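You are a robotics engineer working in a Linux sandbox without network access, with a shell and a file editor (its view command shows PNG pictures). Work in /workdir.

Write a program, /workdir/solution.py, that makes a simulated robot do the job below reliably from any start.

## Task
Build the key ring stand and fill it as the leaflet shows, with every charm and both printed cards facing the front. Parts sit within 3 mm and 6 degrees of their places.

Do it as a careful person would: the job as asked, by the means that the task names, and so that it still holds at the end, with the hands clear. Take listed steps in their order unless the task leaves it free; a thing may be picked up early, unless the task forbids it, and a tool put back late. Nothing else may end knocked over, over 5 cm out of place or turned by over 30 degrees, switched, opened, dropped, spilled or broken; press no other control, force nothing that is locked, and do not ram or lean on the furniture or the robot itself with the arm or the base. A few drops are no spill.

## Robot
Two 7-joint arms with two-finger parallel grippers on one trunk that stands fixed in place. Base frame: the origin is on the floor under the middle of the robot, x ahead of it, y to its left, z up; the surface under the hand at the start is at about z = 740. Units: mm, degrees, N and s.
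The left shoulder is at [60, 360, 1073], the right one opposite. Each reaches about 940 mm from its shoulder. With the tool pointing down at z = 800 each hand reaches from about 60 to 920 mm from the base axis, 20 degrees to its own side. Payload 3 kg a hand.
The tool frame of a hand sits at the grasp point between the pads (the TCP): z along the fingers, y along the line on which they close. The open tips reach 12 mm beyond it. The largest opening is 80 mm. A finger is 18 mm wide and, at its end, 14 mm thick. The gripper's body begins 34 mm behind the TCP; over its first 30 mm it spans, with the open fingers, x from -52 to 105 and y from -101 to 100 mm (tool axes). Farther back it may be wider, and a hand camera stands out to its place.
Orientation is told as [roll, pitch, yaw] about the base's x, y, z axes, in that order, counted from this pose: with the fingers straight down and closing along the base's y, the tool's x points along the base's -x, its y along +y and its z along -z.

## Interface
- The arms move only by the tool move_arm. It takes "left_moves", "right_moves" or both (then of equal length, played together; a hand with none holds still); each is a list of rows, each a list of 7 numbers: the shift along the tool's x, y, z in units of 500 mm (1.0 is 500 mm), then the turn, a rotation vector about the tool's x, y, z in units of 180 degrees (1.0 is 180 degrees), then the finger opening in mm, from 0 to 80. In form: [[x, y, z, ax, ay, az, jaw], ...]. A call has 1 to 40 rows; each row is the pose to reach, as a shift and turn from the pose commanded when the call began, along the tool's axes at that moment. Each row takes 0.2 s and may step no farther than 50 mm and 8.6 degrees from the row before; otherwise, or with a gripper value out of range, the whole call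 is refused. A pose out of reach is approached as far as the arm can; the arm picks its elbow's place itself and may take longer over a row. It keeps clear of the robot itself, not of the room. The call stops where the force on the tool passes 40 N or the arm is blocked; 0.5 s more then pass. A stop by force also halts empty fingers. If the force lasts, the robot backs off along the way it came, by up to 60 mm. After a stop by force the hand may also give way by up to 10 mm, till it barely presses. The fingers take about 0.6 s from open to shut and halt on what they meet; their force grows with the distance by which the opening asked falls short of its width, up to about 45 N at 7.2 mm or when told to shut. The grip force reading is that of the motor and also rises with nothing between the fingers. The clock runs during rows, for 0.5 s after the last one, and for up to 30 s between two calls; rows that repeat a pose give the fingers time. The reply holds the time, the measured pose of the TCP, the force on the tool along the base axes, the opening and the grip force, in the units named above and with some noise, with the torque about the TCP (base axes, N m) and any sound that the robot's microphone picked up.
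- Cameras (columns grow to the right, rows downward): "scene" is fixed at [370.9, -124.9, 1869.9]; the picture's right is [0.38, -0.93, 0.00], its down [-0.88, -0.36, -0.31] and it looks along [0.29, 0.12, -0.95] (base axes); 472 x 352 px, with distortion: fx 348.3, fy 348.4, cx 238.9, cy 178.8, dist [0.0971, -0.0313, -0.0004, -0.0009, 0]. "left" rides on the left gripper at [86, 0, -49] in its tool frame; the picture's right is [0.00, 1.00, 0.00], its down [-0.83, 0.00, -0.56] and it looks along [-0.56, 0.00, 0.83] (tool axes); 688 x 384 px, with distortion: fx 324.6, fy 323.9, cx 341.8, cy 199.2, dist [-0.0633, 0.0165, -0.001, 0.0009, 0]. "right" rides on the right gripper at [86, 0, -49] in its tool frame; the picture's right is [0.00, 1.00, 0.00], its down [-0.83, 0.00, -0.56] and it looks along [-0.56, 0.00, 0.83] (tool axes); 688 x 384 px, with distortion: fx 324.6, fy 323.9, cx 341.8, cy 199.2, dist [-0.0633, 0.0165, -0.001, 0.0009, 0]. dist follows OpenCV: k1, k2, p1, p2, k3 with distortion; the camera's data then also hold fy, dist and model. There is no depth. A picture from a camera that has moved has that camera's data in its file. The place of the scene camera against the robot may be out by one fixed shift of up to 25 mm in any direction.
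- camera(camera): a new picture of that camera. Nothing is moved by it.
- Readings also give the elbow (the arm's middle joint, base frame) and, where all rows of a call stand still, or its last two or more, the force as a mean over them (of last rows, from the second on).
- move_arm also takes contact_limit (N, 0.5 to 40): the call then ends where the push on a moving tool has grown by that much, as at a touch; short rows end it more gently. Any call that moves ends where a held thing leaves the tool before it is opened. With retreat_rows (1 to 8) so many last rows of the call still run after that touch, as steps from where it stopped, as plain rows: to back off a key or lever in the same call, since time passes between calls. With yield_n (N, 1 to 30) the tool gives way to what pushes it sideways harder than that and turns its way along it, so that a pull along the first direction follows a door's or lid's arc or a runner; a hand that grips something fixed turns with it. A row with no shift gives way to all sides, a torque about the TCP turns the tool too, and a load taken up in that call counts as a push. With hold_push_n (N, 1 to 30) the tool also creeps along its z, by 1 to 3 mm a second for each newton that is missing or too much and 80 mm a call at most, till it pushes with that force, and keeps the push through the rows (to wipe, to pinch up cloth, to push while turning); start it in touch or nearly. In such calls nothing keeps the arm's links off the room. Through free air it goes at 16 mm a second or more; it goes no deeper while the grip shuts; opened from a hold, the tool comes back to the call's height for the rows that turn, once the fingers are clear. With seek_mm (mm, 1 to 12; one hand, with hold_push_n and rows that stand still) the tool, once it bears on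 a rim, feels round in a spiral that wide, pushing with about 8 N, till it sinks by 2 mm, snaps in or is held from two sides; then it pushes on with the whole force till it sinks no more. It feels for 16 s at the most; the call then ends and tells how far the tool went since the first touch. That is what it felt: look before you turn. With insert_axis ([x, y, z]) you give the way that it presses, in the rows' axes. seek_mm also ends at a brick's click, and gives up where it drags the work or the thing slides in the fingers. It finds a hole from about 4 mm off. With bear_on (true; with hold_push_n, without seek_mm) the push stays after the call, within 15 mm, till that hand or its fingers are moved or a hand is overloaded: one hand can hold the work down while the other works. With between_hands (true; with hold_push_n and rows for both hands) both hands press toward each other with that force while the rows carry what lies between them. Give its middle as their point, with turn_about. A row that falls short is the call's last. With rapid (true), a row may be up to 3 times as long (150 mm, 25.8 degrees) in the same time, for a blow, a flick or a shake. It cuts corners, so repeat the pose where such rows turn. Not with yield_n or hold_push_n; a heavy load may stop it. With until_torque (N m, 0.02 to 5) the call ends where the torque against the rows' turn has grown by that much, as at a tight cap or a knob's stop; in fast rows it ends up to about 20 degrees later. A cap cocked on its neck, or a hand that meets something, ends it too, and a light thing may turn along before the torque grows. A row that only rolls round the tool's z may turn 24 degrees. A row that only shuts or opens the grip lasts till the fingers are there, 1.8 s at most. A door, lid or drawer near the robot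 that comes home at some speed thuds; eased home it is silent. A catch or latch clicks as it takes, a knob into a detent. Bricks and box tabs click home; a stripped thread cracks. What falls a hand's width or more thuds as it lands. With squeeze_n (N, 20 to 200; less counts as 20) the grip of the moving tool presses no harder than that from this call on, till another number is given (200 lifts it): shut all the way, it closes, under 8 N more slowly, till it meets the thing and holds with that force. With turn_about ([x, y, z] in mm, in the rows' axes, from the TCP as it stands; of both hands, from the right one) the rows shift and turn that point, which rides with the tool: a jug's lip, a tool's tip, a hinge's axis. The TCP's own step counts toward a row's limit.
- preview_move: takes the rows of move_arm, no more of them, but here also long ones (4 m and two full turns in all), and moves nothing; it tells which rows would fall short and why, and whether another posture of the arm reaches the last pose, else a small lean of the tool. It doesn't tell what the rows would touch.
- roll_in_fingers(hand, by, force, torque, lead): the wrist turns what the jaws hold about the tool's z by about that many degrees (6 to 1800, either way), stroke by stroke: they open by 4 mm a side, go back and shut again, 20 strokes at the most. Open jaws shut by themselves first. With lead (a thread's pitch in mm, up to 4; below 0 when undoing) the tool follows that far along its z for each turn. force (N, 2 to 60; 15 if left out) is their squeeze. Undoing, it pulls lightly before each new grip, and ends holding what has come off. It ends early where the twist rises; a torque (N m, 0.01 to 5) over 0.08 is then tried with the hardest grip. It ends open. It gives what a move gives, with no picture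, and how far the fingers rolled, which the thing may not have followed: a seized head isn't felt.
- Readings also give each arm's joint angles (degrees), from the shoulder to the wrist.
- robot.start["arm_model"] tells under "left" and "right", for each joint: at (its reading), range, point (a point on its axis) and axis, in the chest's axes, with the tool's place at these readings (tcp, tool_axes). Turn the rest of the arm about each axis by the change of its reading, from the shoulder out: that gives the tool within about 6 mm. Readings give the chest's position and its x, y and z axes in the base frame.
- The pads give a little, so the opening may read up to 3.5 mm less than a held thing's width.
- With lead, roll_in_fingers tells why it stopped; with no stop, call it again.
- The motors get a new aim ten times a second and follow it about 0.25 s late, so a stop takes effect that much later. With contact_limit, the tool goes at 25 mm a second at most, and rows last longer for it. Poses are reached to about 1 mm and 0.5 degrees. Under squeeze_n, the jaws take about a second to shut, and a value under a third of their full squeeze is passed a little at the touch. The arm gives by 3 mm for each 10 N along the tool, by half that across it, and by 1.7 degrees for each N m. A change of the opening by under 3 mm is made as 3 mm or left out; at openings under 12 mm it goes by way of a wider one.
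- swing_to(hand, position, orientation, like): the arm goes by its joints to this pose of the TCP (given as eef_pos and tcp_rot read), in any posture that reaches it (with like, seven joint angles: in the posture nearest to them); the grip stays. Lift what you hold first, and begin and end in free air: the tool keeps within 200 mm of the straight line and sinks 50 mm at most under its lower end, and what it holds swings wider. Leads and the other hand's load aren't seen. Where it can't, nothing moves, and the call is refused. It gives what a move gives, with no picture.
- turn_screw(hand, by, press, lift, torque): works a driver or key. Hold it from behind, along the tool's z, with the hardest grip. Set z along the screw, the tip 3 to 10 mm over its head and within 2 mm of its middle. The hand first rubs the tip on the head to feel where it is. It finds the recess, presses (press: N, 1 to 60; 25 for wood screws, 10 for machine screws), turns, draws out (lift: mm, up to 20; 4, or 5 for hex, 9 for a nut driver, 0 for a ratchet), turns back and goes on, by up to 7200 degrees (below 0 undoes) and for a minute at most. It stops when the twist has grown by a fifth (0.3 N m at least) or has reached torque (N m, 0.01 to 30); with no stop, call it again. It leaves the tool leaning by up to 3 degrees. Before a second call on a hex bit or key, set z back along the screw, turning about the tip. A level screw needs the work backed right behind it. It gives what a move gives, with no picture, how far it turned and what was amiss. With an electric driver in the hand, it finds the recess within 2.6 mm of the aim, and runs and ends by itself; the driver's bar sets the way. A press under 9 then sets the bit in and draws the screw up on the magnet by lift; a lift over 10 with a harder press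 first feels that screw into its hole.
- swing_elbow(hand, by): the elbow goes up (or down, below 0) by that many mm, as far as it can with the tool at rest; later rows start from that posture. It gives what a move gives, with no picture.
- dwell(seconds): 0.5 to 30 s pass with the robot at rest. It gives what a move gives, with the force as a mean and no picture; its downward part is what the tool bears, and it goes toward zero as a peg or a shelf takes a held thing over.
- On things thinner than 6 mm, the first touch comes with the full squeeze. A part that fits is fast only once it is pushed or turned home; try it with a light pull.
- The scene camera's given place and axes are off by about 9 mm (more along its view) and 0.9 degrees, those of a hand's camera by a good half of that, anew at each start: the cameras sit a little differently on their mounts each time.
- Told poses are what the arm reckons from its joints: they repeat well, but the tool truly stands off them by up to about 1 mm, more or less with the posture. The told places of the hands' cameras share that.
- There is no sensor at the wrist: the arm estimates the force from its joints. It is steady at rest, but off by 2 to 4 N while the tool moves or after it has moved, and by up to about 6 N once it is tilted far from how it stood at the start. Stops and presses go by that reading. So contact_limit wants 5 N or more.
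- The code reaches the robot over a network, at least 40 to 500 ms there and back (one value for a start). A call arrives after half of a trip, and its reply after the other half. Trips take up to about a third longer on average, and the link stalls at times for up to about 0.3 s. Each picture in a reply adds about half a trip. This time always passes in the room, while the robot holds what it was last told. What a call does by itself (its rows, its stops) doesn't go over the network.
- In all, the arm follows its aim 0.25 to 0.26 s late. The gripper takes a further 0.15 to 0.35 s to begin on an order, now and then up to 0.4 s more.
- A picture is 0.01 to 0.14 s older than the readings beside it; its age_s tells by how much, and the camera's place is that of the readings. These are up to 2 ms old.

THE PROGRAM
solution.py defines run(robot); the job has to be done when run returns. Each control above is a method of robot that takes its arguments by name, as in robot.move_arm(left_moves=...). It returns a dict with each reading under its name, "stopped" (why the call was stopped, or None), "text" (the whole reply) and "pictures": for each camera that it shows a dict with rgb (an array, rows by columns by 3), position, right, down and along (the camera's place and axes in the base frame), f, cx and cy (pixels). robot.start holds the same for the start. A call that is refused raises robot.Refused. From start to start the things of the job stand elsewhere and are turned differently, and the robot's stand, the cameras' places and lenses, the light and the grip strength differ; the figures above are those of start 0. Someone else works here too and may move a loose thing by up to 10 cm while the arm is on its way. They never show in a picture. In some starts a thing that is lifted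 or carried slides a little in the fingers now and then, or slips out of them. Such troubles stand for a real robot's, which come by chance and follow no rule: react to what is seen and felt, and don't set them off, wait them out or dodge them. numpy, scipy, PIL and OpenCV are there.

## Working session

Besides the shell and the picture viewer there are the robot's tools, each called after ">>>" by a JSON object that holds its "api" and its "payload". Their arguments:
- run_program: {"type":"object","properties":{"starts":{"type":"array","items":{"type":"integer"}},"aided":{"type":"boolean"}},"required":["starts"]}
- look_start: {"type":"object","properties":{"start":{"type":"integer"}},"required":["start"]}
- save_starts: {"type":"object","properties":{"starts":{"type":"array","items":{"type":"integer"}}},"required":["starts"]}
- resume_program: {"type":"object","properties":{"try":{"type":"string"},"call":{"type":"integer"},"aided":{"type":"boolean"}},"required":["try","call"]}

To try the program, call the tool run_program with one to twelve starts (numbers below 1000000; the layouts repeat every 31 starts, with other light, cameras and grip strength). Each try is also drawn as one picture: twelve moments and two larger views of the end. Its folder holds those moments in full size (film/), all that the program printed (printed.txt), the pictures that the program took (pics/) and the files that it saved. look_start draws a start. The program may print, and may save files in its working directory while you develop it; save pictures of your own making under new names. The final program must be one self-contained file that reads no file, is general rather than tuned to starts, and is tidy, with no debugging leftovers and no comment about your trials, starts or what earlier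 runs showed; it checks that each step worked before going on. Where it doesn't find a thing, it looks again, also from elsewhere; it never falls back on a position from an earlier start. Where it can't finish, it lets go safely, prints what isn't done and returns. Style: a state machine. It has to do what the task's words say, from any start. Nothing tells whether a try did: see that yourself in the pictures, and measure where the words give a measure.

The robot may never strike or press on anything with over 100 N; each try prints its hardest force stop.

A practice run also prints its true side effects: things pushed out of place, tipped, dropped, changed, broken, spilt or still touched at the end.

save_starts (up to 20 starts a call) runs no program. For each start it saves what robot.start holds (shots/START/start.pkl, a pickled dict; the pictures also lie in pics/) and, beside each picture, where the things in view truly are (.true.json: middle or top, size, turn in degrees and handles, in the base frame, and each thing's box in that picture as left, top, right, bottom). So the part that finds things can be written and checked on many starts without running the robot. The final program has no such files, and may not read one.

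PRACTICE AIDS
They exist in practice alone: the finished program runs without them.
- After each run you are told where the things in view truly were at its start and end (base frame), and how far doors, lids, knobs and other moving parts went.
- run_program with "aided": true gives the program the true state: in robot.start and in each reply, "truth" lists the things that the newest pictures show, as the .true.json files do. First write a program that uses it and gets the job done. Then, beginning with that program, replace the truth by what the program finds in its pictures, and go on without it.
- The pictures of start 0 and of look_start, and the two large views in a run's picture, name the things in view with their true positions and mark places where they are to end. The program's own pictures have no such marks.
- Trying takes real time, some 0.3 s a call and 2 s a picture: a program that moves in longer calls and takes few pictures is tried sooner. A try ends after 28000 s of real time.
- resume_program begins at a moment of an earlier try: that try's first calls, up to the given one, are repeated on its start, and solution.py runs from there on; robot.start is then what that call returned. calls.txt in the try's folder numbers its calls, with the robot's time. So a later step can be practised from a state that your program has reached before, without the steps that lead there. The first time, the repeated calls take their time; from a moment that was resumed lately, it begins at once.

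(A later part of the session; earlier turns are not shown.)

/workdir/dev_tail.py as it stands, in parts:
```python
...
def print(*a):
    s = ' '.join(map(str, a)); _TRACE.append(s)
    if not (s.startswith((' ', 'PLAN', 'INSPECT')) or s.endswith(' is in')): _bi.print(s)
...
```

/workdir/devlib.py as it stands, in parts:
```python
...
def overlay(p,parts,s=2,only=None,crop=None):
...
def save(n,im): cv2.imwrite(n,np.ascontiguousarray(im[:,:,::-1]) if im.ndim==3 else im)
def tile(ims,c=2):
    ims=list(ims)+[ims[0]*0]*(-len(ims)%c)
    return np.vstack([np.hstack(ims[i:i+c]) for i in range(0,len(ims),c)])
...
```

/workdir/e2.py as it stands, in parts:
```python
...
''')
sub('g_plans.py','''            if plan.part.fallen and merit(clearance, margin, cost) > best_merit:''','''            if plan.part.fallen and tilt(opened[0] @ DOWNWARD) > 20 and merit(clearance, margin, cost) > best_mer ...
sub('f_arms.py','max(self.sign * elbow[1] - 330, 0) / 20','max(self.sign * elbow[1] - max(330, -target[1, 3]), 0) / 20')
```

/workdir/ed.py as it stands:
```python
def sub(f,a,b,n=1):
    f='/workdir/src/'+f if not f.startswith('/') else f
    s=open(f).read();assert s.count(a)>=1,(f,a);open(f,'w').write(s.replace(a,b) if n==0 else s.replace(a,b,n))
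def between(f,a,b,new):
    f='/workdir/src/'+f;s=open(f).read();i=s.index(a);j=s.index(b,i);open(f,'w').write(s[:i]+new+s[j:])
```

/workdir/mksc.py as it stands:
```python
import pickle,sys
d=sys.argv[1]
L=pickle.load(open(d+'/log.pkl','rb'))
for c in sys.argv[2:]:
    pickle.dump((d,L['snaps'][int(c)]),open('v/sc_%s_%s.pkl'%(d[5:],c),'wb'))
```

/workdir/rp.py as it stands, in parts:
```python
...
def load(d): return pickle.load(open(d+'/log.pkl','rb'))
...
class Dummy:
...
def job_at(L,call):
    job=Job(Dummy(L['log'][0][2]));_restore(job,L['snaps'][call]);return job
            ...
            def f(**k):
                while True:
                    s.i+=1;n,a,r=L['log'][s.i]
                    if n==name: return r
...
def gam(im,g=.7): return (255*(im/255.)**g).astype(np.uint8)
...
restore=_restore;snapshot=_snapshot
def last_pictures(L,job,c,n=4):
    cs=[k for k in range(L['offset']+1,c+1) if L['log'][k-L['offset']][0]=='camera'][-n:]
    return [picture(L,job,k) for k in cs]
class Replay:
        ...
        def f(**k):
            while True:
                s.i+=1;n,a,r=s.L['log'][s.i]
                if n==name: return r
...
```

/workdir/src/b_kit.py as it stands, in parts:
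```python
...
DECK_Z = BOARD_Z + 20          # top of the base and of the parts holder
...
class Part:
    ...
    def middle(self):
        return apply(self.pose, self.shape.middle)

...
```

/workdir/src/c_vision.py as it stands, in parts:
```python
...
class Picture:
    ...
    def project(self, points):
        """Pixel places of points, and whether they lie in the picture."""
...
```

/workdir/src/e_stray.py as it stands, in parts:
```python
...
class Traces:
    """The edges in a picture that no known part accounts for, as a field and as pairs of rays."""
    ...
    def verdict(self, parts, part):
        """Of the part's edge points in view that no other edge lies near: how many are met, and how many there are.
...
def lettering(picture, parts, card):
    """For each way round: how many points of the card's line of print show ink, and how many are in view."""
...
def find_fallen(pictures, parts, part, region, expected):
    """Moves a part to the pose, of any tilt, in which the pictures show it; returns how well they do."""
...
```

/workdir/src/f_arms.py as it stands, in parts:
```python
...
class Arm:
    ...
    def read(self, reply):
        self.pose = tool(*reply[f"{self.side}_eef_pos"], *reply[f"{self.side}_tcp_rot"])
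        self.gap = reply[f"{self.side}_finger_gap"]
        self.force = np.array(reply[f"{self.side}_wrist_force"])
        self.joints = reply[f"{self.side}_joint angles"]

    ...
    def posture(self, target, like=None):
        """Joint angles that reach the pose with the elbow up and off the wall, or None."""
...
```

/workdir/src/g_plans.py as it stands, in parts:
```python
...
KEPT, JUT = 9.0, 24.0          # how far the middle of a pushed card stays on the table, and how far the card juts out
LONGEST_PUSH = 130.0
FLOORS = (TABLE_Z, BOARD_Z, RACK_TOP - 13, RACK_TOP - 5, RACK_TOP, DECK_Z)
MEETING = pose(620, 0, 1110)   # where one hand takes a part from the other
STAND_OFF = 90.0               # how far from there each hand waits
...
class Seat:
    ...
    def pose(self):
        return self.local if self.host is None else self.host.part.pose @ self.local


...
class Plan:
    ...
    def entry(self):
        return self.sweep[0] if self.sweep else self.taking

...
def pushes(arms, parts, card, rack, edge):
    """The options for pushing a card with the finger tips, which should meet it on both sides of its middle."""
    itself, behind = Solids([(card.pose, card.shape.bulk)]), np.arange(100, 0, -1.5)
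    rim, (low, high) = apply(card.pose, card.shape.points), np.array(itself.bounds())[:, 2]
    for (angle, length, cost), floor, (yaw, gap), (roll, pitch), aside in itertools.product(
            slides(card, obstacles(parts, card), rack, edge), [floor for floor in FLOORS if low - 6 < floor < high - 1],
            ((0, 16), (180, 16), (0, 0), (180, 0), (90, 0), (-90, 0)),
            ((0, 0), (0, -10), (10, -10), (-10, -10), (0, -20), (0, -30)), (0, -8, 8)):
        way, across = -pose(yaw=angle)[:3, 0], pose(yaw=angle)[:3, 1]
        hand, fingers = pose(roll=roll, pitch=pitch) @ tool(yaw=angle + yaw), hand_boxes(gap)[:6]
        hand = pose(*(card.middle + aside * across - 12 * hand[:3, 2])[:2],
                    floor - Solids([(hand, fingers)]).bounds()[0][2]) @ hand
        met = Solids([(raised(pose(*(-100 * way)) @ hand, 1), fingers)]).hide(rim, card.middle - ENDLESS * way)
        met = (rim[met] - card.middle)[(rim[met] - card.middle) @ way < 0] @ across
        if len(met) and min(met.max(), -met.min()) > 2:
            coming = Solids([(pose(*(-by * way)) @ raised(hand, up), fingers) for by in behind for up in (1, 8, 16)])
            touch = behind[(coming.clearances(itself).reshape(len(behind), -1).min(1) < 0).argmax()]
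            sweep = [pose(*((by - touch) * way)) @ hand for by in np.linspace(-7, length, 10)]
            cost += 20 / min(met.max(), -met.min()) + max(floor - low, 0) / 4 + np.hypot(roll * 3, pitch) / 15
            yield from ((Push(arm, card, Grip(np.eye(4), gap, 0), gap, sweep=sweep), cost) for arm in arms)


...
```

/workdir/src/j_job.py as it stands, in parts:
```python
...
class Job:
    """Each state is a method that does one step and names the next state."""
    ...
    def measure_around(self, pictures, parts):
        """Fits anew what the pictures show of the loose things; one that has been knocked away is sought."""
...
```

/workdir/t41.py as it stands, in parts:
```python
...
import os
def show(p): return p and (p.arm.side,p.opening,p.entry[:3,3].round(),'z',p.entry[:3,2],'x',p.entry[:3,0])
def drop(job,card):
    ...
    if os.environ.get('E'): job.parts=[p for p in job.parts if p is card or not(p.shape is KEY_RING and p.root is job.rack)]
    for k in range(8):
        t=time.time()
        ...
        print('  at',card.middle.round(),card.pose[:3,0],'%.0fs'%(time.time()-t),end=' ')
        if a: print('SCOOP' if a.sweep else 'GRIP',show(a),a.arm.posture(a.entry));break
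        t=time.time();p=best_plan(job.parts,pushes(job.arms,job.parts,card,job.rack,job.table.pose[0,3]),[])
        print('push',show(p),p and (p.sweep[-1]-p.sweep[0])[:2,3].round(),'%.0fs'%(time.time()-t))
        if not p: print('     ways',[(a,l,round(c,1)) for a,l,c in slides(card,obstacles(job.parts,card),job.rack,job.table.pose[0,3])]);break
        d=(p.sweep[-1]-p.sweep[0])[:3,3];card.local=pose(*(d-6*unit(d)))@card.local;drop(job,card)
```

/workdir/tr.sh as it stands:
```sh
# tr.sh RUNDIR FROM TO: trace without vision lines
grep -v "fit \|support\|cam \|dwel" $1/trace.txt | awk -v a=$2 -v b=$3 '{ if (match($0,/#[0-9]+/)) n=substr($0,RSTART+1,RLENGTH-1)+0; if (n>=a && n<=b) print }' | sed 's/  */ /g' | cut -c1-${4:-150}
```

View /workdir/v/p.png

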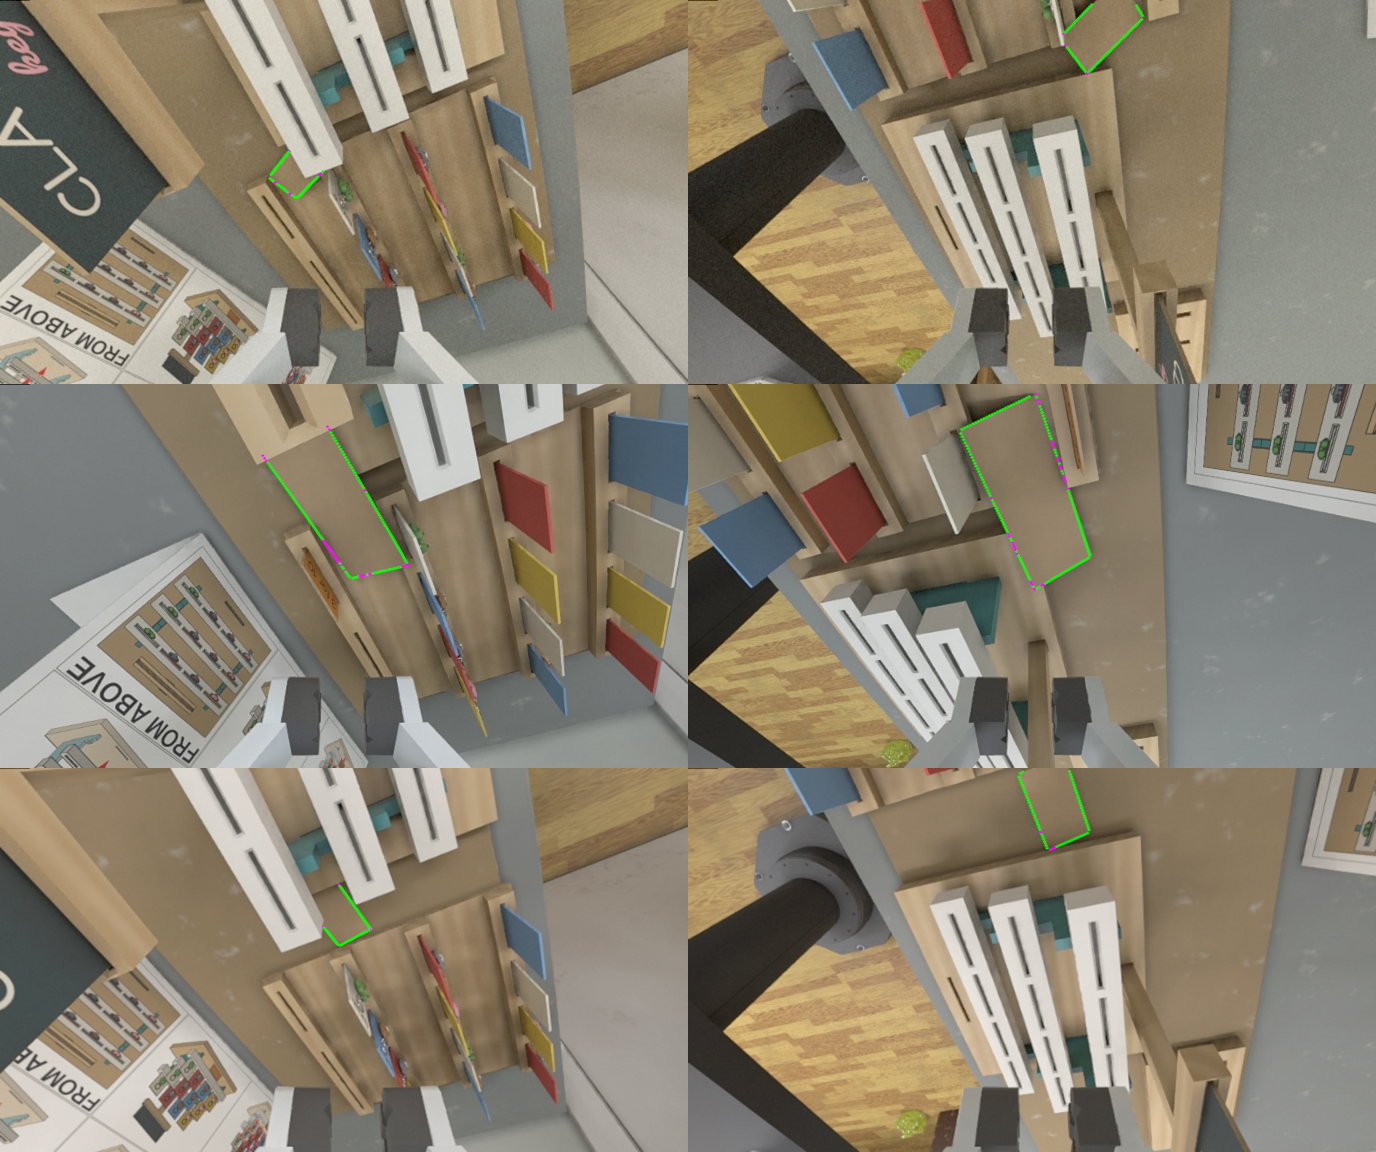

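```bash
cd /workdir && grep "^PLAN" runs/044_start18/trace.txt | awk '{n=substr($2,2)+0; if (n>=350 && n<=1680) print}' | sed 's/  */ /g' | cut -c1-90 | awk 'NR<=14 || NR>=66'; echo; sh tr.sh runs/044_start15 587 592 120; sh tr.sh runs/044_start15 678 681 120; echo; sh tr.sh runs/044_start21 748 758 130; echo;  sh tr.sh runs/044_start21 948 958 130; sh tr.sh runs/044_start21 414 426 150
```

```text
PLAN @350 left red -> red key ring in row 1 [ 0. 0. 52.] [ 0. 0. -1.] 2
PLAN @367 left red -> red key ring in row 1 [-0. -0. 52.] [-0. 0.01 -1. ] 2
PLAN @379 left yellow -> yellow key ring in row 1 [ 0. 0. 52.] [ 0. 0. -1.] 2
PLAN @385 left yellow -> yellow key ring in row 1 [ 0. 0. 52.] [ 0. 0. -1.] 2
PLAN @403 left blue -> blue key ring in row 1 [ 0. 0. 52.] [ 0. 0. -1.] 2
PLAN @409 left blue -> blue key ring in row 1 [ 0. 0. 52.] [ 0. 0. -1.] 2
PLAN @415 left blue -> blue key ring in row 1 [ 0. 0. 52.] [ 0. 0. -1.] 2
PLAN @421 left blue -> blue key ring in row 1 [ 0. 0. 52.] [ 0. 0. -1.] 2
PLAN @427 left blue -> blue key ring in row 1 [ 0. 0. 52.] [ 0. 0. -1.] 2
PLAN @433 left blue -> blue key ring in row 1 [ 0. 0. 52.] [ 0. 0. -1.] 2
PLAN @439 left blue -> blue key ring in row 1 [ 0. 0. 52.] [ 0. 0. -1.] 2
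PLAN @445 left blue -> blue key ring in row 1 [ 0. 0. 52.] [ 0. 0. -1.] 2
PLAN @451 left blue -> blue key ring in row 1 [ 0. 0. 52.] [ 0. 0. -1.] 2
PLAN @457 left blue -> blue key ring in row 1 [ 0. 0. 52.] [ 0. 0. -1.] 2
PLAN @771 left blue -> blue key ring in row 1 [ 0. 0. 52.] [ 0. 0. -1.] 2
PLAN @777 left blue -> blue key ring in row 1 [ 0. 0. 52.] [ 0. 0. -1.] 2
PLAN @783 left blue -> blue key ring in row 1 [ 0. 0. 52.] [ 0. 0. -1.] 2
PLAN @789 left blue -> blue key ring in row 1 [ 0. 0. 52.] [ 0. 0. -1.] 2
PLAN @795 left blue -> blue key ring in row 1 [ 0. 0. 52.] [ 0. 0. -1.] 2
PLAN @801 left blue -> blue key ring in row 1 [ 0. 0. 52.] [ 0. 0. -1.] 2
PLAN @807 left blue -> blue key ring in row 1 [ 0. 0. 52.] [ 0. 0. -1.] 2
PLAN @813 left blue -> blue key ring in row 1 [ 0. 0. 52.] [ 0. 0. -1.] 2
PLAN @819 left blue -> blue key ring in row 1 [ 0. 0. 52.] [ 0. 0. -1.] 2
PLAN @825 left blue -> blue key ring in row 1 [ 0. 0. 52.] [ 0. 0. -1.] 2
PLAN @831 left blue -> blue key ring in row 1 [ 0. 0. 52.] [ 0. 0. -1.] 2
PLAN @837 left blue -> blue key ring in row 1 [ 0. 0. 52.] [ 0. 0. -1.] 2
PLAN @843 left blue -> blue key ring in row 1 [ 0. 0. 52.] [ 0. 0. -1.] 2
PLAN @849 left blue -> blue key ring in row 1 [ 0. 0. 52.] [ 0. 0. -1.] 2
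PLAN @855 left blue -> blue key ring in row 1 [ 0. 0. 52.] [ 0. 0. -1.] 2
PLAN @861 left blue -> blue key ring in row 1 [ 0. 0. 52.] [ 0. 0. -1.] 2
PLAN @867 left blue -> blue key ring in row 1 [ 0. 0. 52.] [ 0. 0. -1.] 2
PLAN @873 left blue -> blue key ring in row 1 [ 0. 0. 52.] [ 0. 0. -1.] 2
PLAN @879 left blue -> blue key ring in row 1 [ 0. 0. 52.] [ 0. 0. -1.] 2
PLAN @885 left blue -> blue key ring in row 1 [ 0. 0. 52.] [ 0. 0. -1.] 2
PLAN @891 left blue -> blue key ring in row 1 [ 0. 0. 52.] [ 0. 0. -1.] 2
PLAN @897 left blue -> blue key ring in row 1 [ 0. 0. 52.] [ 0. 0. -1.] 2
PLAN @903 left blue -> blue key ring in row 1 [ 0. 0. 52.] [ 0. 0. -1.] 2
PLAN @909 left blue -> blue key ring in row 1 [ 0. 0. 52.] [ 0. 0. -1.] 2
PLAN @915 left blue -> blue key ring in row 1 [ 0. 0. 52.] [ 0. 0. -1.] 2
PLAN @921 left blue -> blue key ring in row 1 [ 0. 0. 52.] [ 0. 0. -1.] 2
PLAN @927 left blue -> blue key ring in row 1 [ 0. 0. 52.] [ 0. 0. -1.] 2
PLAN @933 left blue -> blue key ring in row 1 [ 0. 0. 52.] [ 0. 0. -1.] 2
PLAN @939 left blue -> blue key ring in row 1 [ 0. 0. 52.] [ 0. 0. -1.] 2
PLAN @945 left blue -> blue key ring in row 1 [ 0. 0. 52.] [ 0. 0. -1.] 2
PLAN @951 left blue -> blue key ring in row 1 [ 0. 0. 52.] [ 0. 0. -1.] 2
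PLAN @957 left blue -> blue key ring in row 1 [ 0. 0. 52.] [ 0. 0. -1.] 2
PLAN @963 left blue -> blue key ring in row 1 [ 0. 0. 52.] [ 0. 0. -1.] 2
PLAN @969 left blue -> blue key ring in row 1 [ 0. 0. 52.] [ 0. 0. -1.] 2
PLAN @975 left blue -> blue key ring in row 1 [ 0. 0. 52.] [ 0. 0. -1.] 2
PLAN @981 left blue -> blue key ring in row 1 [ 0. 0. 52.] [ 0. 0. -1.] 2
PLAN @987 left blue -> blue key ring in row 1 [ 0. 0. 52.] [ 0. 0. -1.] 2
PLAN @993 left blue -> blue key ring in row 1 [ 0. 0. 52.] [ 0. 0. -1.] 2
PLAN @999 left blue -> blue key ring in row 1 [ 0. 0. 52.] [ 0. 0. -1.] 2
PLAN @1005 left blue -> blue key ring in row 1 [ 0. 0. 52.] [ 0. 0. -1.] 2
PLAN @1011 left blue -> blue key ring in row 1 [ 0. 0. 52.] [ 0. 0. -1.] 2
PLAN @1017 left blue -> blue key ring in row 1 [ 0. 0. 52.] [ 0. 0. -1.] 2
PLAN @1023 left blue -> blue key ring in row 1 [ 0. 0. 52.] [ 0. 0. -1.] 2
PLAN @1029 left blue -> blue key ring in row 1 [ 0. 0. 52.] [ 0. 0. -1.] 2
PLAN @1035 left blue -> blue key ring in row 1 [ 0. 0. 52.] [ 0. 0. -1.] 2
PLAN @1041 left blue -> blue key ring in row 1 [ 0. 0. 52.] [ 0. 0. -1.] 2
PLAN @1047 left blue -> blue key ring in row 1 [ 0. 0. 52.] [ 0. 0. -1.] 2
PLAN @1053 left blue -> blue key ring in row 1 [ 0. 0. 52.] [ 0. 0. -1.] 2
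PLAN @1059 left blue -> blue key ring in row 1 [ 0. 0. 52.] [ 0. 0. -1.] 2
PLAN @1065 left blue -> blue key ring in row 1 [ 0. 0. 52.] [ 0. 0. -1.] 2
PLAN @1071 left blue -> blue key ring in row 1 [ 0. 0. 52.] [ 0. 0. -1.] 2
PLAN @1077 left blue -> blue key ring in row 1 [ 0. 0. 52.] [ 0. 0. -1.] 2
PLAN @1083 left blue -> blue key ring in row 1 [ 0. 0. 52.] [ 0. 0. -1.] 2
PLAN @1089 left blue -> blue key ring in row 1 [ 0. 0. 52.] [ 0. 0. -1.] 2
PLAN @1095 left blue -> blue key ring in row 1 [ 0. 0. 52.] [ 0. 0. -1.] 2
PLAN @1101 left blue -> blue key ring in row 1 [ 0. 0. 52.] [ 0. 0. -1.] 2
PLAN @1107 left blue -> blue key ring in row 1 [ 0. 0. 52.] [ 0. 0. -1.] 2
PLAN @1113 left blue -> blue key ring in row 1 [ 0. 0. 52.] [ 0. 0. -1.] 2
PLAN @1119 left blue -> blue key ring in row 1 [ 0. 0. 52.] [ 0. 0. -1.] 2
PLAN @1125 left blue -> blue key ring in row 1 [ 0. 0. 52.] [ 0. 0. -1.] 2
PLAN @1131 left blue -> blue key ring in row 1 [ 0. 0. 52.] [ 0. 0. -1.] 2
PLAN @1137 left blue -> blue key ring in row 1 [ 0. 0. 52.] [ 0. 0. -1.] 2
PLAN @1143 left blue -> blue key ring in row 1 [ 0. 0. 52.] [ 0. 0. -1.] 2
PLAN @1149 left blue -> blue key ring in row 1 [ 0. 0. 52.] [ 0. 0. -1.] 2
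PLAN @1155 left blue -> blue key ring in row 1 [ 0. 0. 52.] [ 0. 0. -1.] 2
PLAN @1161 left blue -> blue key ring in row 1 [ 0. 0. 52.] [ 0. 0. -1.] 2
PLAN @1167 left blue -> blue key ring in row 1 [ 0. 0. 52.] [ 0. 0. -1.] 2
PLAN @1175 left blue -> blue key ring in row 1 [ 0. 0. 52.] [ 0. 0. -1.] 2
PLAN @1181 left blue -> blue key ring in row 1 [ 0. 0. 52.] [ 0. 0. -1.] 2
PLAN @1187 left blue -> blue key ring in row 1 [ 0. 0. 52.] [ 0. 0. -1.] 2
PLAN @1193 left blue -> blue key ring in row 1 [ 0. 0. 52.] [ 0. 0. -1.] 2
PLAN @1199 left blue -> blue key ring in row 1 [ 0. 0. 52.] [ 0. 0. -1.] 2
PLAN @1205 left blue -> blue key ring in row 1 [ 0. 0. 52.] [ 0. 0. -1.] 2
PLAN @1211 left blue -> blue key ring in row 1 [ 0. 0. 52.] [ 0. 0. -1.] 2
PLAN @1217 left blue -> blue key ring in row 1 [ 0. 0. 52.] [ 0. 0. -1.] 2
PLAN @1223 left blue -> blue key ring in row 1 [ 0. 0. 52.] [ 0. 0. -1.] 2
PLAN @1229 left blue -> blue key ring in row 1 [ 0. 0. 52.] [ 0. 0. -1.] 2
PLAN @1235 left blue -> blue key ring in row 1 [ 0. 0. 52.] [ 0. 0. -1.] 2
PLAN @1241 left blue -> blue key ring in row 1 [ 0. 0. 52.] [ 0. 0. -1.] 2
PLAN @1247 left blue -> blue key ring in row 1 [ 0. 0. 52.] [ 0. 0. -1.] 2
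PLAN @1253 left blue -> blue key ring in row 1 [ 0. 0. 52.] [ 0. 0. -1.] 2
PLAN @1259 left blue -> blue key ring in row 1 [ 0. 0. 52.] [ 0. 0. -1.] 2
PLAN @1265 left blue -> blue key ring in row 1 [ 0. 0. 52.] [ 0. 0. -1.] 2
PLAN @1271 left blue -> blue key ring in row 1 [ 0. 0. 52.] [ 0. 0. -1.] 2
PLAN @1277 left blue -> blue key ring in row 1 [ 0. 0. 52.] [ 0. 0. -1.] 2
PLAN @1283 left blue -> blue key ring in row 1 [ 0. 0. 52.] [ 0. 0. -1.] 2
PLAN @1289 left blue -> blue key ring in row 1 [ 0. 0. 52.] [ 0. 0. -1.] 2
PLAN @1295 left blue -> blue key ring in row 1 [ 0. 0. 52.] [ 0. 0. -1.] 2
PLAN @1301 left blue -> blue key ring in row 1 [ 0. 0. 52.] [ 0. 0. -1.] 2
PLAN @1307 left blue -> blue key ring in row 1 [ 0. 0. 52.] [ 0. 0. -1.] 2
PLAN @1313 left blue -> blue key ring in row 1 [ 0. 0. 52.] [ 0. 0. -1.] 2
PLAN @1319 left blue -> blue key ring in row 1 [ 0. 0. 52.] [ 0. 0. -1.] 2
PLAN @1325 left blue -> blue key ring in row 1 [ 0. 0. 52.] [ 0. 0. -1.] 2
PLAN @1331 left blue -> blue key ring in row 1 [ 0. 0. 52.] [ 0. 0. -1.] 2
PLAN @1337 left blue -> blue key ring in row 1 [ 0. 0. 52.] [ 0. 0. -1.] 2
PLAN @1343 left blue -> blue key ring in row 1 [ 0. 0. 52.] [ 0. 0. -1.] 2
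PLAN @1349 left blue -> blue key ring in row 1 [ 0. 0. 52.] [ 0. 0. -1.] 2
PLAN @1355 left blue -> blue key ring in row 1 [ 0. 0. 52.] [ 0. 0. -1.] 2
PLAN @1361 left blue -> blue key ring in row 1 [ 0. 0. 52.] [ 0. 0. -1.] 2
PLAN @1367 left blue -> blue key ring in row 1 [ 0. 0. 52.] [ 0. 0. -1.] 2
PLAN @1373 left blue -> blue key ring in row 1 [ 0. 0. 52.] [ 0. 0. -1.] 2
PLAN @1379 left blue -> blue key ring in row 1 [ 0. 0. 52.] [ 0. 0. -1.] 2
PLAN @1385 left blue -> blue key ring in row 1 [ 0. 0. 52.] [ 0. 0. -1.] 2
PLAN @1391 left blue -> blue key ring in row 1 [ 0. 0. 52.] [ 0. 0. -1.] 2
PLAN @1397 left blue -> blue key ring in row 1 [ 0. 0. 52.] [ 0. 0. -1.] 2
PLAN @1403 left blue -> blue key ring in row 1 [ 0. 0. 52.] [ 0. 0. -1.] 2
PLAN @1409 left blue -> blue key ring in row 1 [ 0. 0. 52.] [ 0. 0. -1.] 2
PLAN @1415 left blue -> blue key ring in row 1 [ 0. 0. 52.] [ 0. 0. -1.] 2
PLAN @1421 left blue -> blue key ring in row 1 [ 0. 0. 52.] [ 0. 0. -1.] 2
PLAN @1427 left blue -> blue key ring in row 1 [ 0. 0. 52.] [ 0. 0. -1.] 2
PLAN @1433 left blue -> blue key ring in row 1 [ 0. 0. 52.] [ 0. 0. -1.] 2
PLAN @1439 left blue -> blue key ring in row 1 [ 0. 0. 52.] [ 0. 0. -1.] 2
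PLAN @1445 left blue -> blue key ring in row 1 [ 0. 0. 52.] [ 0. 0. -1.] 2
PLAN @1451 left blue -> blue key ring in row 1 [ 0. 0. 52.] [ 0. 0. -1.] 2
PLAN @1457 left blue -> blue key ring in row 1 [ 0. 0. 52.] [ 0. 0. -1.] 2
PLAN @1463 left blue -> blue key ring in row 1 [ 0. 0. 52.] [ 0. 0. -1.] 2
PLAN @1469 left blue -> blue key ring in row 1 [ 0. 0. 52.] [ 0. 0. -1.] 2
PLAN @1475 left blue -> blue key ring in row 1 [ 0. 0. 52.] [ 0. 0. -1.] 2
PLAN @1481 left blue -> blue key ring in row 1 [ 0. 0. 52.] [ 0. 0. -1.] 2
PLAN @1487 left blue -> blue key ring in row 1 [ 0. 0. 52.] [ 0. 0. -1.] 2
PLAN @1493 left blue -> blue key ring in row 1 [ 0. 0. 52.] [ 0. 0. -1.] 2
PLAN @1499 left blue -> blue key ring in row 1 [ 0. 0. 52.] [ 0. 0. -1.] 2
PLAN @1505 left blue -> blue key ring in row 1 [ 0. 0. 52.] [ 0. 0. -1.] 2
PLAN @1511 left blue -> blue key ring in row 1 [ 0. 0. 52.] [ 0. 0. -1.] 2
PLAN @1517 left blue -> blue key ring in row 1 [ 0. 0. 52.] [ 0. 0. -1.] 2
PLAN @1523 left blue -> blue key ring in row 1 [ 0. 0. 52.] [ 0. 0. -1.] 2
PLAN @1529 left blue -> blue key ring in row 1 [ 0. 0. 52.] [ 0. 0. -1.] 2
PLAN @1535 left blue -> blue key ring in row 1 [ 0. 0. 52.] [ 0. 0. -1.] 2
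PLAN @1541 left blue -> blue key ring in row 1 [ 0. 0. 52.] [ 0. 0. -1.] 2
PLAN @1547 left blue -> blue key ring in row 1 [ 0. 0. 52.] [ 0. 0. -1.] 2
PLAN @1553 left blue -> blue key ring in row 1 [ 0. 0. 52.] [ 0. 0. -1.] 2
PLAN @1559 left blue -> blue key ring in row 1 [ 0. 0. 52.] [ 0. 0. -1.] 2
PLAN @1565 left blue -> blue key ring in row 1 [ 0. 0. 52.] [ 0. 0. -1.] 2
PLAN @1571 left blue -> blue key ring in row 1 [ 0. 0. 52.] [ 0. 0. -1.] 2
PLAN @1577 left blue -> blue key ring in row 1 [ 0. 0. 52.] [ 0. 0. -1.] 2
PLAN @1583 left blue -> blue key ring in row 1 [ 0. 0. 52.] [ 0. 0. -1.] 2
PLAN @1589 left blue -> blue key ring in row 1 [ 0. 0. 52.] [ 0. 0. -1.] 2
PLAN @1595 left blue -> blue key ring in row 1 [ 0. 0. 52.] [ 0. 0. -1.] 2
PLAN @1601 left blue -> blue key ring in row 1 [ 0. 0. 52.] [ 0. 0. -1.] 2
PLAN @1607 left blue -> blue key ring in row 1 [ 0. 0. 52.] [ 0. 0. -1.] 2
PLAN @1613 left blue -> blue key ring in row 1 [ 0. 0. 52.] [ 0. 0. -1.] 2
PLAN @1619 left blue -> blue key ring in row 1 [ 0. 0. 52.] [ 0. 0. -1.] 2
PLAN @1625 left blue -> blue key ring in row 1 [ 0. 0. 52.] [ 0. 0. -1.] 2
PLAN @1631 left blue -> blue key ring in row 1 [ 0. 0. 52.] [ 0. 0. -1.] 2
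PLAN @1637 left blue -> blue key ring in row 1 [ 0. 0. 52.] [ 0. 0. -1.] 2
PLAN @1643 left blue -> blue key ring in row 1 [ 0. 0. 52.] [ 0. 0. -1.] 2
PLAN @1649 left blue -> blue key ring in row 1 [ 0. 0. 52.] [ 0. 0. -1.] 2
PLAN @1655 left blue -> blue key ring in row 1 [ 0. 0. 52.] [ 0. 0. -1.] 2
PLAN @1676 left blue -> free [645. 229. 783.] [ 0.52 -0.02 -0.85] [-15. 0. 15.] [1. 0. 0.]

 #587 1071s move l n9 [626.5 229.2 809.7] e [-0.4 -0.4 -0.2 0.1 -0.2 -0.1] F [-0.9 -0.4 1.6] gap 33.9 0.0 
 #590 1074s move l n5 [635.1 229.7 781.2] e [-0.3 0.1 0.1 0.2 0. 0. ] F [-3.1 -2.5 -1.4] gap 33.9 0.1 
 #591 1076s move l n1 [635.1 229.8 781.2] e [-0.3 0.2 0.1 0.2 0. 0. ] F [-2.9 -2.4 -1.3] gap 0.0 19.9 
pick_up: the fingers did not close on the yellow
 [retreat]
 #592 1077s move l n1 [635.1 229.8 781.2] e [-0.3 0.2 0.1 0.2 0. 0. ] F [-3. -2.4 -1.3] gap 33.9 0.1 
 #680 1260s move l n5 [636.4 359.7 780.5] e [ 1.1 -0.1 -0.8 -0.2 -0.1 -0.1] F [ 0. -1. 0.] gap 33.9 0.0 
 #681 1261s move l n1 [636.4 359.8 780.3] e [ 1.1 -0. -1. 0.2 0.3 -0. ] F [-0.6 -1.6 -0.8] gap 0.0 19.9 
pick_up: the fingers did not close on the yellow
 [retreat]

 #749 1914s move l n34 [556.6 392.4 797.5] e [-0. 0.2 0.5 -0.2 -0.2 0. ] F [-0.1 0.8 0.3] gap 0.0 25.2 
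 #752 1919s move l n10 [557.2 392.2 763.4] e [ 0.6 -0. -0.1 -0.2 -0.2 -0.1] F [0.2 1.6 0.3] gap 0.0 25.4 
 #753 1923s move l n19 [518.9 286.2 767. ] e [ 0.9 0.2 0. -0.1 -0.2 -0.2] F [-0.2 3.1 0.9] gap 0.0 25.9 
 #754 1925s move l n4 [520.9 291.7 796.4] e [ 0.9 0. -0.6 -0.2 -0.2 -0.1] F [ 0.6 1.5 -1. ] gap 0.0 25.6 
 [recover]
 #755 1927s move l n5 [514.4 250.2 939.7] e [ 0.9 -0.2 -0.3 0.4 0. 0.3] F [0.8 1.1 0.3] gap 13.9 0.0 
 #758 1931s move l n10 [ 639.4 239.5 1059.7] e [-0.6 -0.5 -0.3 -0.2 0.2 -0.1] F [-1.6 1. -0.6] gap 13.9 0.1 

 #949 2389s move l n32 [793.5 134.2 796.9] e [ 0.3 0.4 -0.1 -0. -0.1 0. ] F [ 0.3 -1.8 1.5] gap 0.0 26.6 
 #952 2393s move l n10 [793.5 133.8 767.4] e [ 0.3 -0. 3.9 0.2 0.2 0. ] F [-4.4 1.7 8.7] gap 0.0 25.9 
 #953 2398s move l n22 [793.2 270.9 768. ] e [-0. 0.1 0. 0. 0.3 0. ] F [-0.1 -0.1 -0.5] gap 0.0 26.2 
 #954 2400s move l n4 [792.9 264.6 796.9] e [-0.3 -0.2 -0.1 0.1 0.3 0. ] F [ 0.4 0.6 -1.4] gap 0.0 26.2 
 [recover]
 #955 2402s move l n10 [793.4 314. 939.9] e [ 0.1 -0.8 -0.1 0.1 0.3 0.3] F [ 0.9 0.1 -0.8] gap 13.9 0.1 
 #958 2407s move l n12 [793.7 315.4 940. ] e [ 0.4 0.6 0. 0.1 0.1 -0.1] F [0. 0.9 0.3] gap 13.9 0.0 
 #414 822s move l n25 [ 640.6 240.1 1060.4] e [ 0.6 0.1 0.4 -0.1 -0. 0.1] F [ 1. 0.4 -0.1] gap 13.9 0.1 
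 #415 824s swin l n0 [ 440. 345.3 1060.1] e [-200. 105.3 0.1 -0. 0.1 0.1] F [1. 0.2 1. ] gap 13.9 0.1 
 #416 833s move r n40 [561.1 303.6 807.9] e [ 0.4 0.8 0.7 0. 0.2 -0. ] F [-3.8 -1.1 -0.2] gap 15.7 0.0 
 #419 836s move r n5 [577.8 304.2 783.2] e [-0.8 -0.1 0.1 0.1 0.2 -0. ] F [-2.4 0.9 1.4] gap 15.9 0.5 
 #420 838s move r n1 [579.2 304.4 785.1] e [ 0.6 0.1 2. 0.2 -0.2 -0. ] F [-2.1 -0.5 2.2] gap 2.6 33.3 
 #421 843s move r n28 [597.2 305.1 814.1] e [-4.1 -0.4 -7.3 0. 0. -0. ] F [-1.2 0.3 -0.6] gap 0.9 33.2 right hand out of reach, approached as far as t
pick_up: out of reach
 [retreat]
 #422 844s move r n1 [597.2 305.1 814. ] e [ 0. 0. -0.1 -0. 0. 0. ] F [-1.1 0.3 -1.4] gap 15.9 0.2 
 #423 846s move r n3 [597.2 305.1 814.1] e [ 17.8 1.5 -24.1 0. -0. -0. ] F [-1.3 0.4 -1.2] gap 15.9 0.0 right hand out of reach, approached as far as 
retreat: out of reach
 [choose]
 [recover]
 #424 859s move r n40 [597.2 305.1 814.1] e [ -35.7 454.3 -245.9 49.3 -11.7 -123.3] F [-1.2 0.2 -1.3] gap 15.9 0.0 right hand out of reach, approached
recover: out of reach
 [recover]
 #425 865s swin r n0 [ 440.1 -345. 1060.1] e [-157.1 -650.1 246. -29.8 27.1 82.5] F [-0.9 2.1 -0.6] gap 15.9 0.1 
 #426 866s swin r n0 [ 440.3 -345. 1060. ] e [ 0.2 0. -0.1 -0.1 0. -0. ] F [-1. 2.2 -0.6] gap 15.9 0.0 
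```

```bash
cd /workdir && cat > t68.py <<'EOF'
from rp import *
out=[]
L=load('runs/044_start15');job=job_at(L,586);f=[p for p in job.parts if p.fallen and p.name=='yellow']
ps=last_pictures(L,job,586)
for p in ps: print(lettering(p,job.parts,f[0]).tolist())
def crop(p,part,parts,s=2,w=86,h=64):
    u,v=p.project(part.middle)[0];u=np.clip(u,w,688-w);v=np.clip(v,h,384-h)
    return gam(overlay(p,parts,s=s,only=[part],crop=(int(u)-w,int(v)-h,int(u)+w,int(v)+h)))
out+=[crop(p,f[0],job.parts) for p in ps]
L=load('runs/044_start21');job=job_at(L,948);c=[p for p in job.parts if p.name=='price card'][0]
ps=last_pictures(L,job,966);others=[p for p in job.parts if p is not c]
c.local=pose(0,130)@c.local;exp=c.pose;spot=c.middle[:2];c.local=pose(z=-1e4)
job.measure_around(ps,others);reach=130
q=find_fallen(ps,job.parts,c,np.array([[*(spot-reach),728],[*(spot+reach),1000]]),[exp]);print(q,c.middle,c.pose[:3,0])
tr=[Traces(p,others) for p in ps];print([t.verdict(job.parts,c) for t in tr])
out+=[crop(p,c,job.parts) for p in ps]
save('v/p.png',tile(out,4))
EOF
python t68.py
```

```text
[[84, 211], [0, 0], [0, 240], [0, 0]]
[[21, 206], [0, 0], [0, 240], [0, 0]]
[[69, 181], [0, 0], [0, 240], [0, 0]]
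[[59, 89], [0, 0], [0, 240], [0, 0]]
0.21933085501858737 [795.21 314.49 763.8 ] [-0.52  0.01  0.86]
[array([10., 69.]), array([14., 45.]), array([22., 77.]), array([13., 78.])]
```

View /workdir/v/p.png

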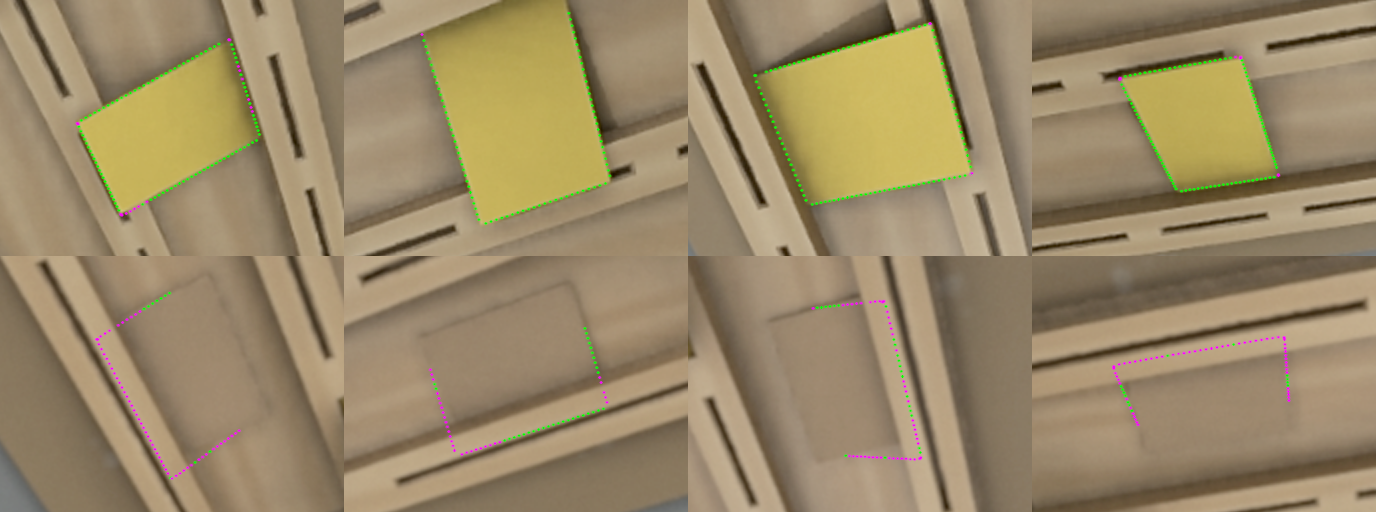

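```bash
cd /workdir && cat t35.py | head -20; ls v/sc_*.pkl | tr '\n' ' '; python - <<'EOF'
import pickle
for d in ('044_start9','044_start15','044_start18','044_start21'):
    print(d,sorted(pickle.load(open('runs/'+d+'/log.pkl','rb'))['snaps'])[-4:])
EOF
sed -n 1,75p src/d_search.py
```

```text
from rp import *
def scene(f):
    d,s=pickle.load(open(f,'rb'));L=load(d);job=Job(Dummy(L['log'][0][2]));restore(job,s);return job,job.just_found[0]
if __name__=='__main__':
  for f in sys.argv[1:]:
    job,part=scene(f)
    if part.shape not in CARDS: continue
    t=time.time();a=best_plan(job.parts,pick_ups(job.arms,job.parts,part),[]);t1=time.time();b=best_plan(job.parts,scoops(job.arms,job.parts,part),[])
    print(f[5:-4],part.name,part.middle.round(),part.pose[:3,0],'| grip',a and (a.arm.side,a.grip.width,a.taking[:3,2]),'| scoop',b and (b.arm.side,b.opening,b.entry[:3,3].round(),b.entry[:3,2],b.taking[:3,3].round()),'%.0f+%.0fs'%(t1-t,time.time()-t1))
v/sc_024_start74_0.pkl v/sc_024_start74_1.pkl v/sc_024_start74_2.pkl v/sc_024_start74_3.pkl v/sc_024_start74_4.pkl v/sc_024_start74_5.pkl v/sc_024_start74_6.pkl v/sc_025_start0_0.pkl v/sc_025_start13_0.pkl v/sc_025_start16_0.pkl v/sc_025_start21_0.pkl v/sc_025_start28_0.pkl v/sc_025_start5_0.pkl v/sc_025_start9_0.pkl v/sc_026_start74_207.pkl v/sc_026_start74_227.pkl v/sc_026_start74_239.pkl v/sc_026_start74_308.pkl v/sc_026_start74_355.pkl v/sc_028_start109_185.pkl v/sc_028_start109_91.pkl v/sc_028_start110_254.pkl v/sc_038_start114_409.pkl v/sc_038_start117_529.pkl v/sc_038_start117_583.pkl v/sc_038_start117_601.pkl v/sc_038_start117_621.pkl v/sc_038_start117_639.pkl 044_start9 [559, 578, 596, 614]
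044_start15 [697, 716, 736, 776]
044_start18 [2202, 2237, 2257, 2277]
044_start21 [1273, 1291, 1309, 1327]
# ------------------------------------------------------------------- finding things on the table

KIT_AREA = np.array([[490.0, -560.0], [900.0, 520.0]])     # where the middle of a thing may lie


def ramp(values, start, end):
    return np.clip((values - start) / (end - start), 0, 1)


def local_contrast(brightness, width, full):
    level = np.log(brightness + 10)
    return np.tanh((level - cv2.GaussianBlur(level, (0, 0), width)) / full)


def light_wood(red, green, blue):
    return local_contrast(red + green, 6, 0.15)


def white(red, green, blue):
    return np.maximum(local_contrast(blue, 30, 0.6), 0) * ramp(blue / red, 0.62, 0.75)


def teal(red, green, blue):
    return ramp(red / green, 0.78, 0.62) * ramp(blue / green, 0.6, 0.75) * ramp(blue / green, 1.3, 1.15)


def card_colour(red, green, blue):
    return np.max([ramp(green / red, 0.55, 0.42), ramp(blue / red, 1.3, 1.55),
                   ramp(blue / green, 0.42, 0.3) * ramp(green / red, 0.7, 0.76)], axis=0)


def grid_probes(weight, xs, ys, zs):
    return np.array([(*point, weight) for point in itertools.product(xs, ys, zs)])


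@dataclass
class Pattern:
    """What a thing looks like: a colour measure, and weighted points at which to read it."""
    measure: callable
    probes: np.ndarray
    height: float
    yaws: np.ndarray
    room: tuple = (15, 15)      # no second find this near to the first, along its x and y


def base_pattern():
    """The top is lighter than its holes and than what lies around it."""
    on_top = np.flatnonzero(BASE.normals[:, :, 2].max(1) > 0)[::4]
    points, outward = BASE.points[on_top], BASE.normals[on_top].sum(1) * [1, 1, 0]
    beside = np.where(BASE.widths[on_top, :1] == ENDLESS, 1.5, 3.0)
    probes = [np.c_[points - 3 * outward, np.ones(len(points))], np.c_[points + beside * outward, -np.ones(len(points))]]
    return Pattern(light_wood, np.vstack(probes), DECK_Z, np.arange(-90, 90, 2.0), room=(40, 40))


def rail_pattern():
    ys = np.arange(-115, 116, 10.0)
    probes = [grid_probes(1, (-9, 9), ys, [-8]), grid_probes(-0.7, (-25, 25), ys, [-8]),
              grid_probes(-1, (-9, 9), (-136, -128, 128, 136), [-8])]
    return Pattern(white, np.vstack(probes), BOARD_Z + 24, np.arange(-90, 90, 2.0), room=(22, 200))


def holder_pattern():
    xs, ys = np.arange(-64, 65, 8.0), (90, 20)
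    probes = [grid_probes(1, xs, ys, [8]), grid_probes(1, xs[xs > -20], ys, [34]), grid_probes(2, xs[xs > 28], ys, [62]),
              grid_probes(-0.5, xs, (110, 55, 0), [8]), grid_probes(-2, xs[xs < -28], ys, [62])]
    return Pattern(teal, np.vstack(probes), DECK_Z, np.arange(-180, 180, 4.0))


def rack_pattern():
    xs, ys, heights = np.array(RACK_ROWS[:3]) - 2, np.add.outer(RACK_COLUMNS, (-17, 17)).ravel(), (12, 32, 48)
    probes = [grid_probes(1, xs, ys, heights), grid_probes(-1, xs - 20, ys, [32]), grid_probes(-1, xs + 20, ys, [32]),
              grid_probes(-2, xs, (-135, -64, 0, 64, 135), [48])]
    return Pattern(card_colour, np.vstack(probes), BOARD_Z + 19, np.arange(-45, 46, 3.0))
```

```bash
cd /workdir && python mksc.py runs/044_start9 181 614; python mksc.py runs/044_start15 193 211 776; python mksc.py runs/044_start18 222 2277; python mksc.py runs/044_start21 252 292 393 736 1327; cat > t35.py <<'EOF'
from rp import *
import functools
@functools.cache
def start_of(d): return load(d)['log'][0][2]
def scene(f):
    d,s=pickle.load(open(f,'rb'));job=Job(Dummy(start_of(d)));restore(job,s)
    fallen=[p for p in job.just_found if p.fallen] or [p for p in job.parts if p.fallen]
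    return job,fallen[0] if fallen else job.just_found[0]
EOF
cat > e4.py <<'EOF'
from ed import *
sub('g_plans.py','''((0, 0), (0, -10), (10, -10), (-10, -10), (0, -20), (0, -30)), (0, -8, 8)):''','''LEANS, (0, -8, 8)):''')
sub('g_plans.py','''LONGEST_PUSH = 130.0
''','''LONGEST_PUSH = 130.0
LEANS = [(0, 0), (0, -10), (0, -20), (0, -30), *itertools.product((10, -10, 25, -25, 40, -40), (-10,))]   # of a pushing hand
''')
EOF
python e4.py; time python t41.py v/sc_044_start9_614.pkl v/sc_044_start15_776.pkl v/sc_044_start18_2277.pkl v/sc_044_start21_1327.pkl 2>&1 | cut -c1-200
```

```text
044_start9_614 price card
  at [771. 146. 766.] [ 0.29 -0.02  0.96] 1s push None None 4s
     ways [(np.float64(-89.94682022651435), 130.0, np.float64(8.8))]
044_start15_776 sign
  at [781. 139. 767.] [0.38 0.06 0.92] 1s push None None 0s
     ways []
044_start18_2277 price card
  at [742. 153. 751.] [ 0.07 -0.02  1.  ] 1s push None None 0s
     ways []
044_start21_1327 blue
  at [545. 140. 756.] [-0.32  0.02  0.95] 1s push None None 35s
     ways [(0, np.float64(26.0), np.float64(0.2)), (-20, np.float64(28.0), np.float64(0.2)), (20, np.float64(28.0), np.float64(0.2)), (-45, np.float64(38.0), np.float64(0.2)), (-70, np.float64(78.0), 
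real	0m45.822s
user	0m45.374s
sys	0m0.592s
```

```bash
cd /workdir && python - <<'EOF'
s=open('t41.py').read()
s=s.replace("    for k in range(8):","    if os.environ.get('A'): job.base.local=pose(job.board.pose[0,3]-72,job.base.pose[1,3]-170,DECK_Z)\n    for k in range(8):")
s=s.replace("print('SCOOP' if a.sweep else 'GRIP',show(a),a.arm.posture(a.entry))","print('SCOOP' if a.sweep else 'GRIP',show(a))").replace("[(a,l,round(c,1)) for","[(round(a),round(l),float(round(c,1))) for")
s=s.replace("return p and (p.arm.side,p.opening,p.entry[:3,3].round(),'z',p.entry[:3,2],'x',p.entry[:3,0])","return p and '%s %.0f %s z%s x%s'%(p.arm.side,p.opening,p.entry[:3,3].round(),p.entry[:3,2].round(1),p.entry[:3,0].round(1))")
open('t41.py','w').write(s)
EOF
(A=1 python t41.py v/sc_044_start9_181.pkl v/sc_044_start15_211.pkl v/sc_044_start21_393.pkl > o1.txt 2>&1 &  A=1 python t41.py v/sc_044_start18_222.pkl v/sc_044_start21_252.pkl v/sc_044_start21_1327.pkl >o2.txt 2>&1; wait); cut -c1-170 o1.txt o2.txt
```

```text
044_start9_181 price card
  at [770. 147. 765.] [ 0.28 -0.02  0.96] 2s SCOOP left 20 [749. 128. 777.] z[ 0.5  0.2 -0.9] x[-0.4  0.9  0. ]
044_start15_211 sign
  at [779. 136. 766.] [0.39 0.04 0.92] 2s SCOOP left 18 [757. 114. 782.] z[ 0.5  0.1 -0.9] x[-0.1  1.  -0. ]
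044_start21_393 blue
  at [552. 171. 756.] [-0.48  0.01  0.88] 1s push left 0 [568. 127. 767.] z[ 0.  0. -1.] x[-0.9 -0.3  0. ] [-39. 108.] 48s
  at [515. 274. 750.] [-0.  0.  1.] 9s GRIP left 14 [481. 267. 750.] z[0.7 0.7 0. ] x[-0.7  0.7 -0. ]
044_start18_222 price card
  at [741. 156. 751.] [0.06 0.09 0.99] 1s push None None 2s
     ways [(0, 130, 0.9), (20, 130, 1.0), (45, 130, 1.2), (70, 130, 4.8), (90, 6, 5.4)]
044_start21_252 price card
  at [797. 184. 766.] [-0.54 -0.01  0.84] 1s push None None 7s
     ways [(-90, 130, 9.3), (90, 47, 8.4)]
044_start21_1327 blue
  at [545. 140. 756.] [-0.32  0.02  0.95] 1s push left 16 [556. 102. 765.] z[ 0.2  0.  -1. ] x[-0.3  0.9 -0.1] [-29.  80.] 43s
  at [518. 214. 750.] [-0.  0.  1.] 6s GRIP left 14 [485. 205. 750.] z[0.7 0.7 0. ] x[-0.7  0.7 -0. ]
```

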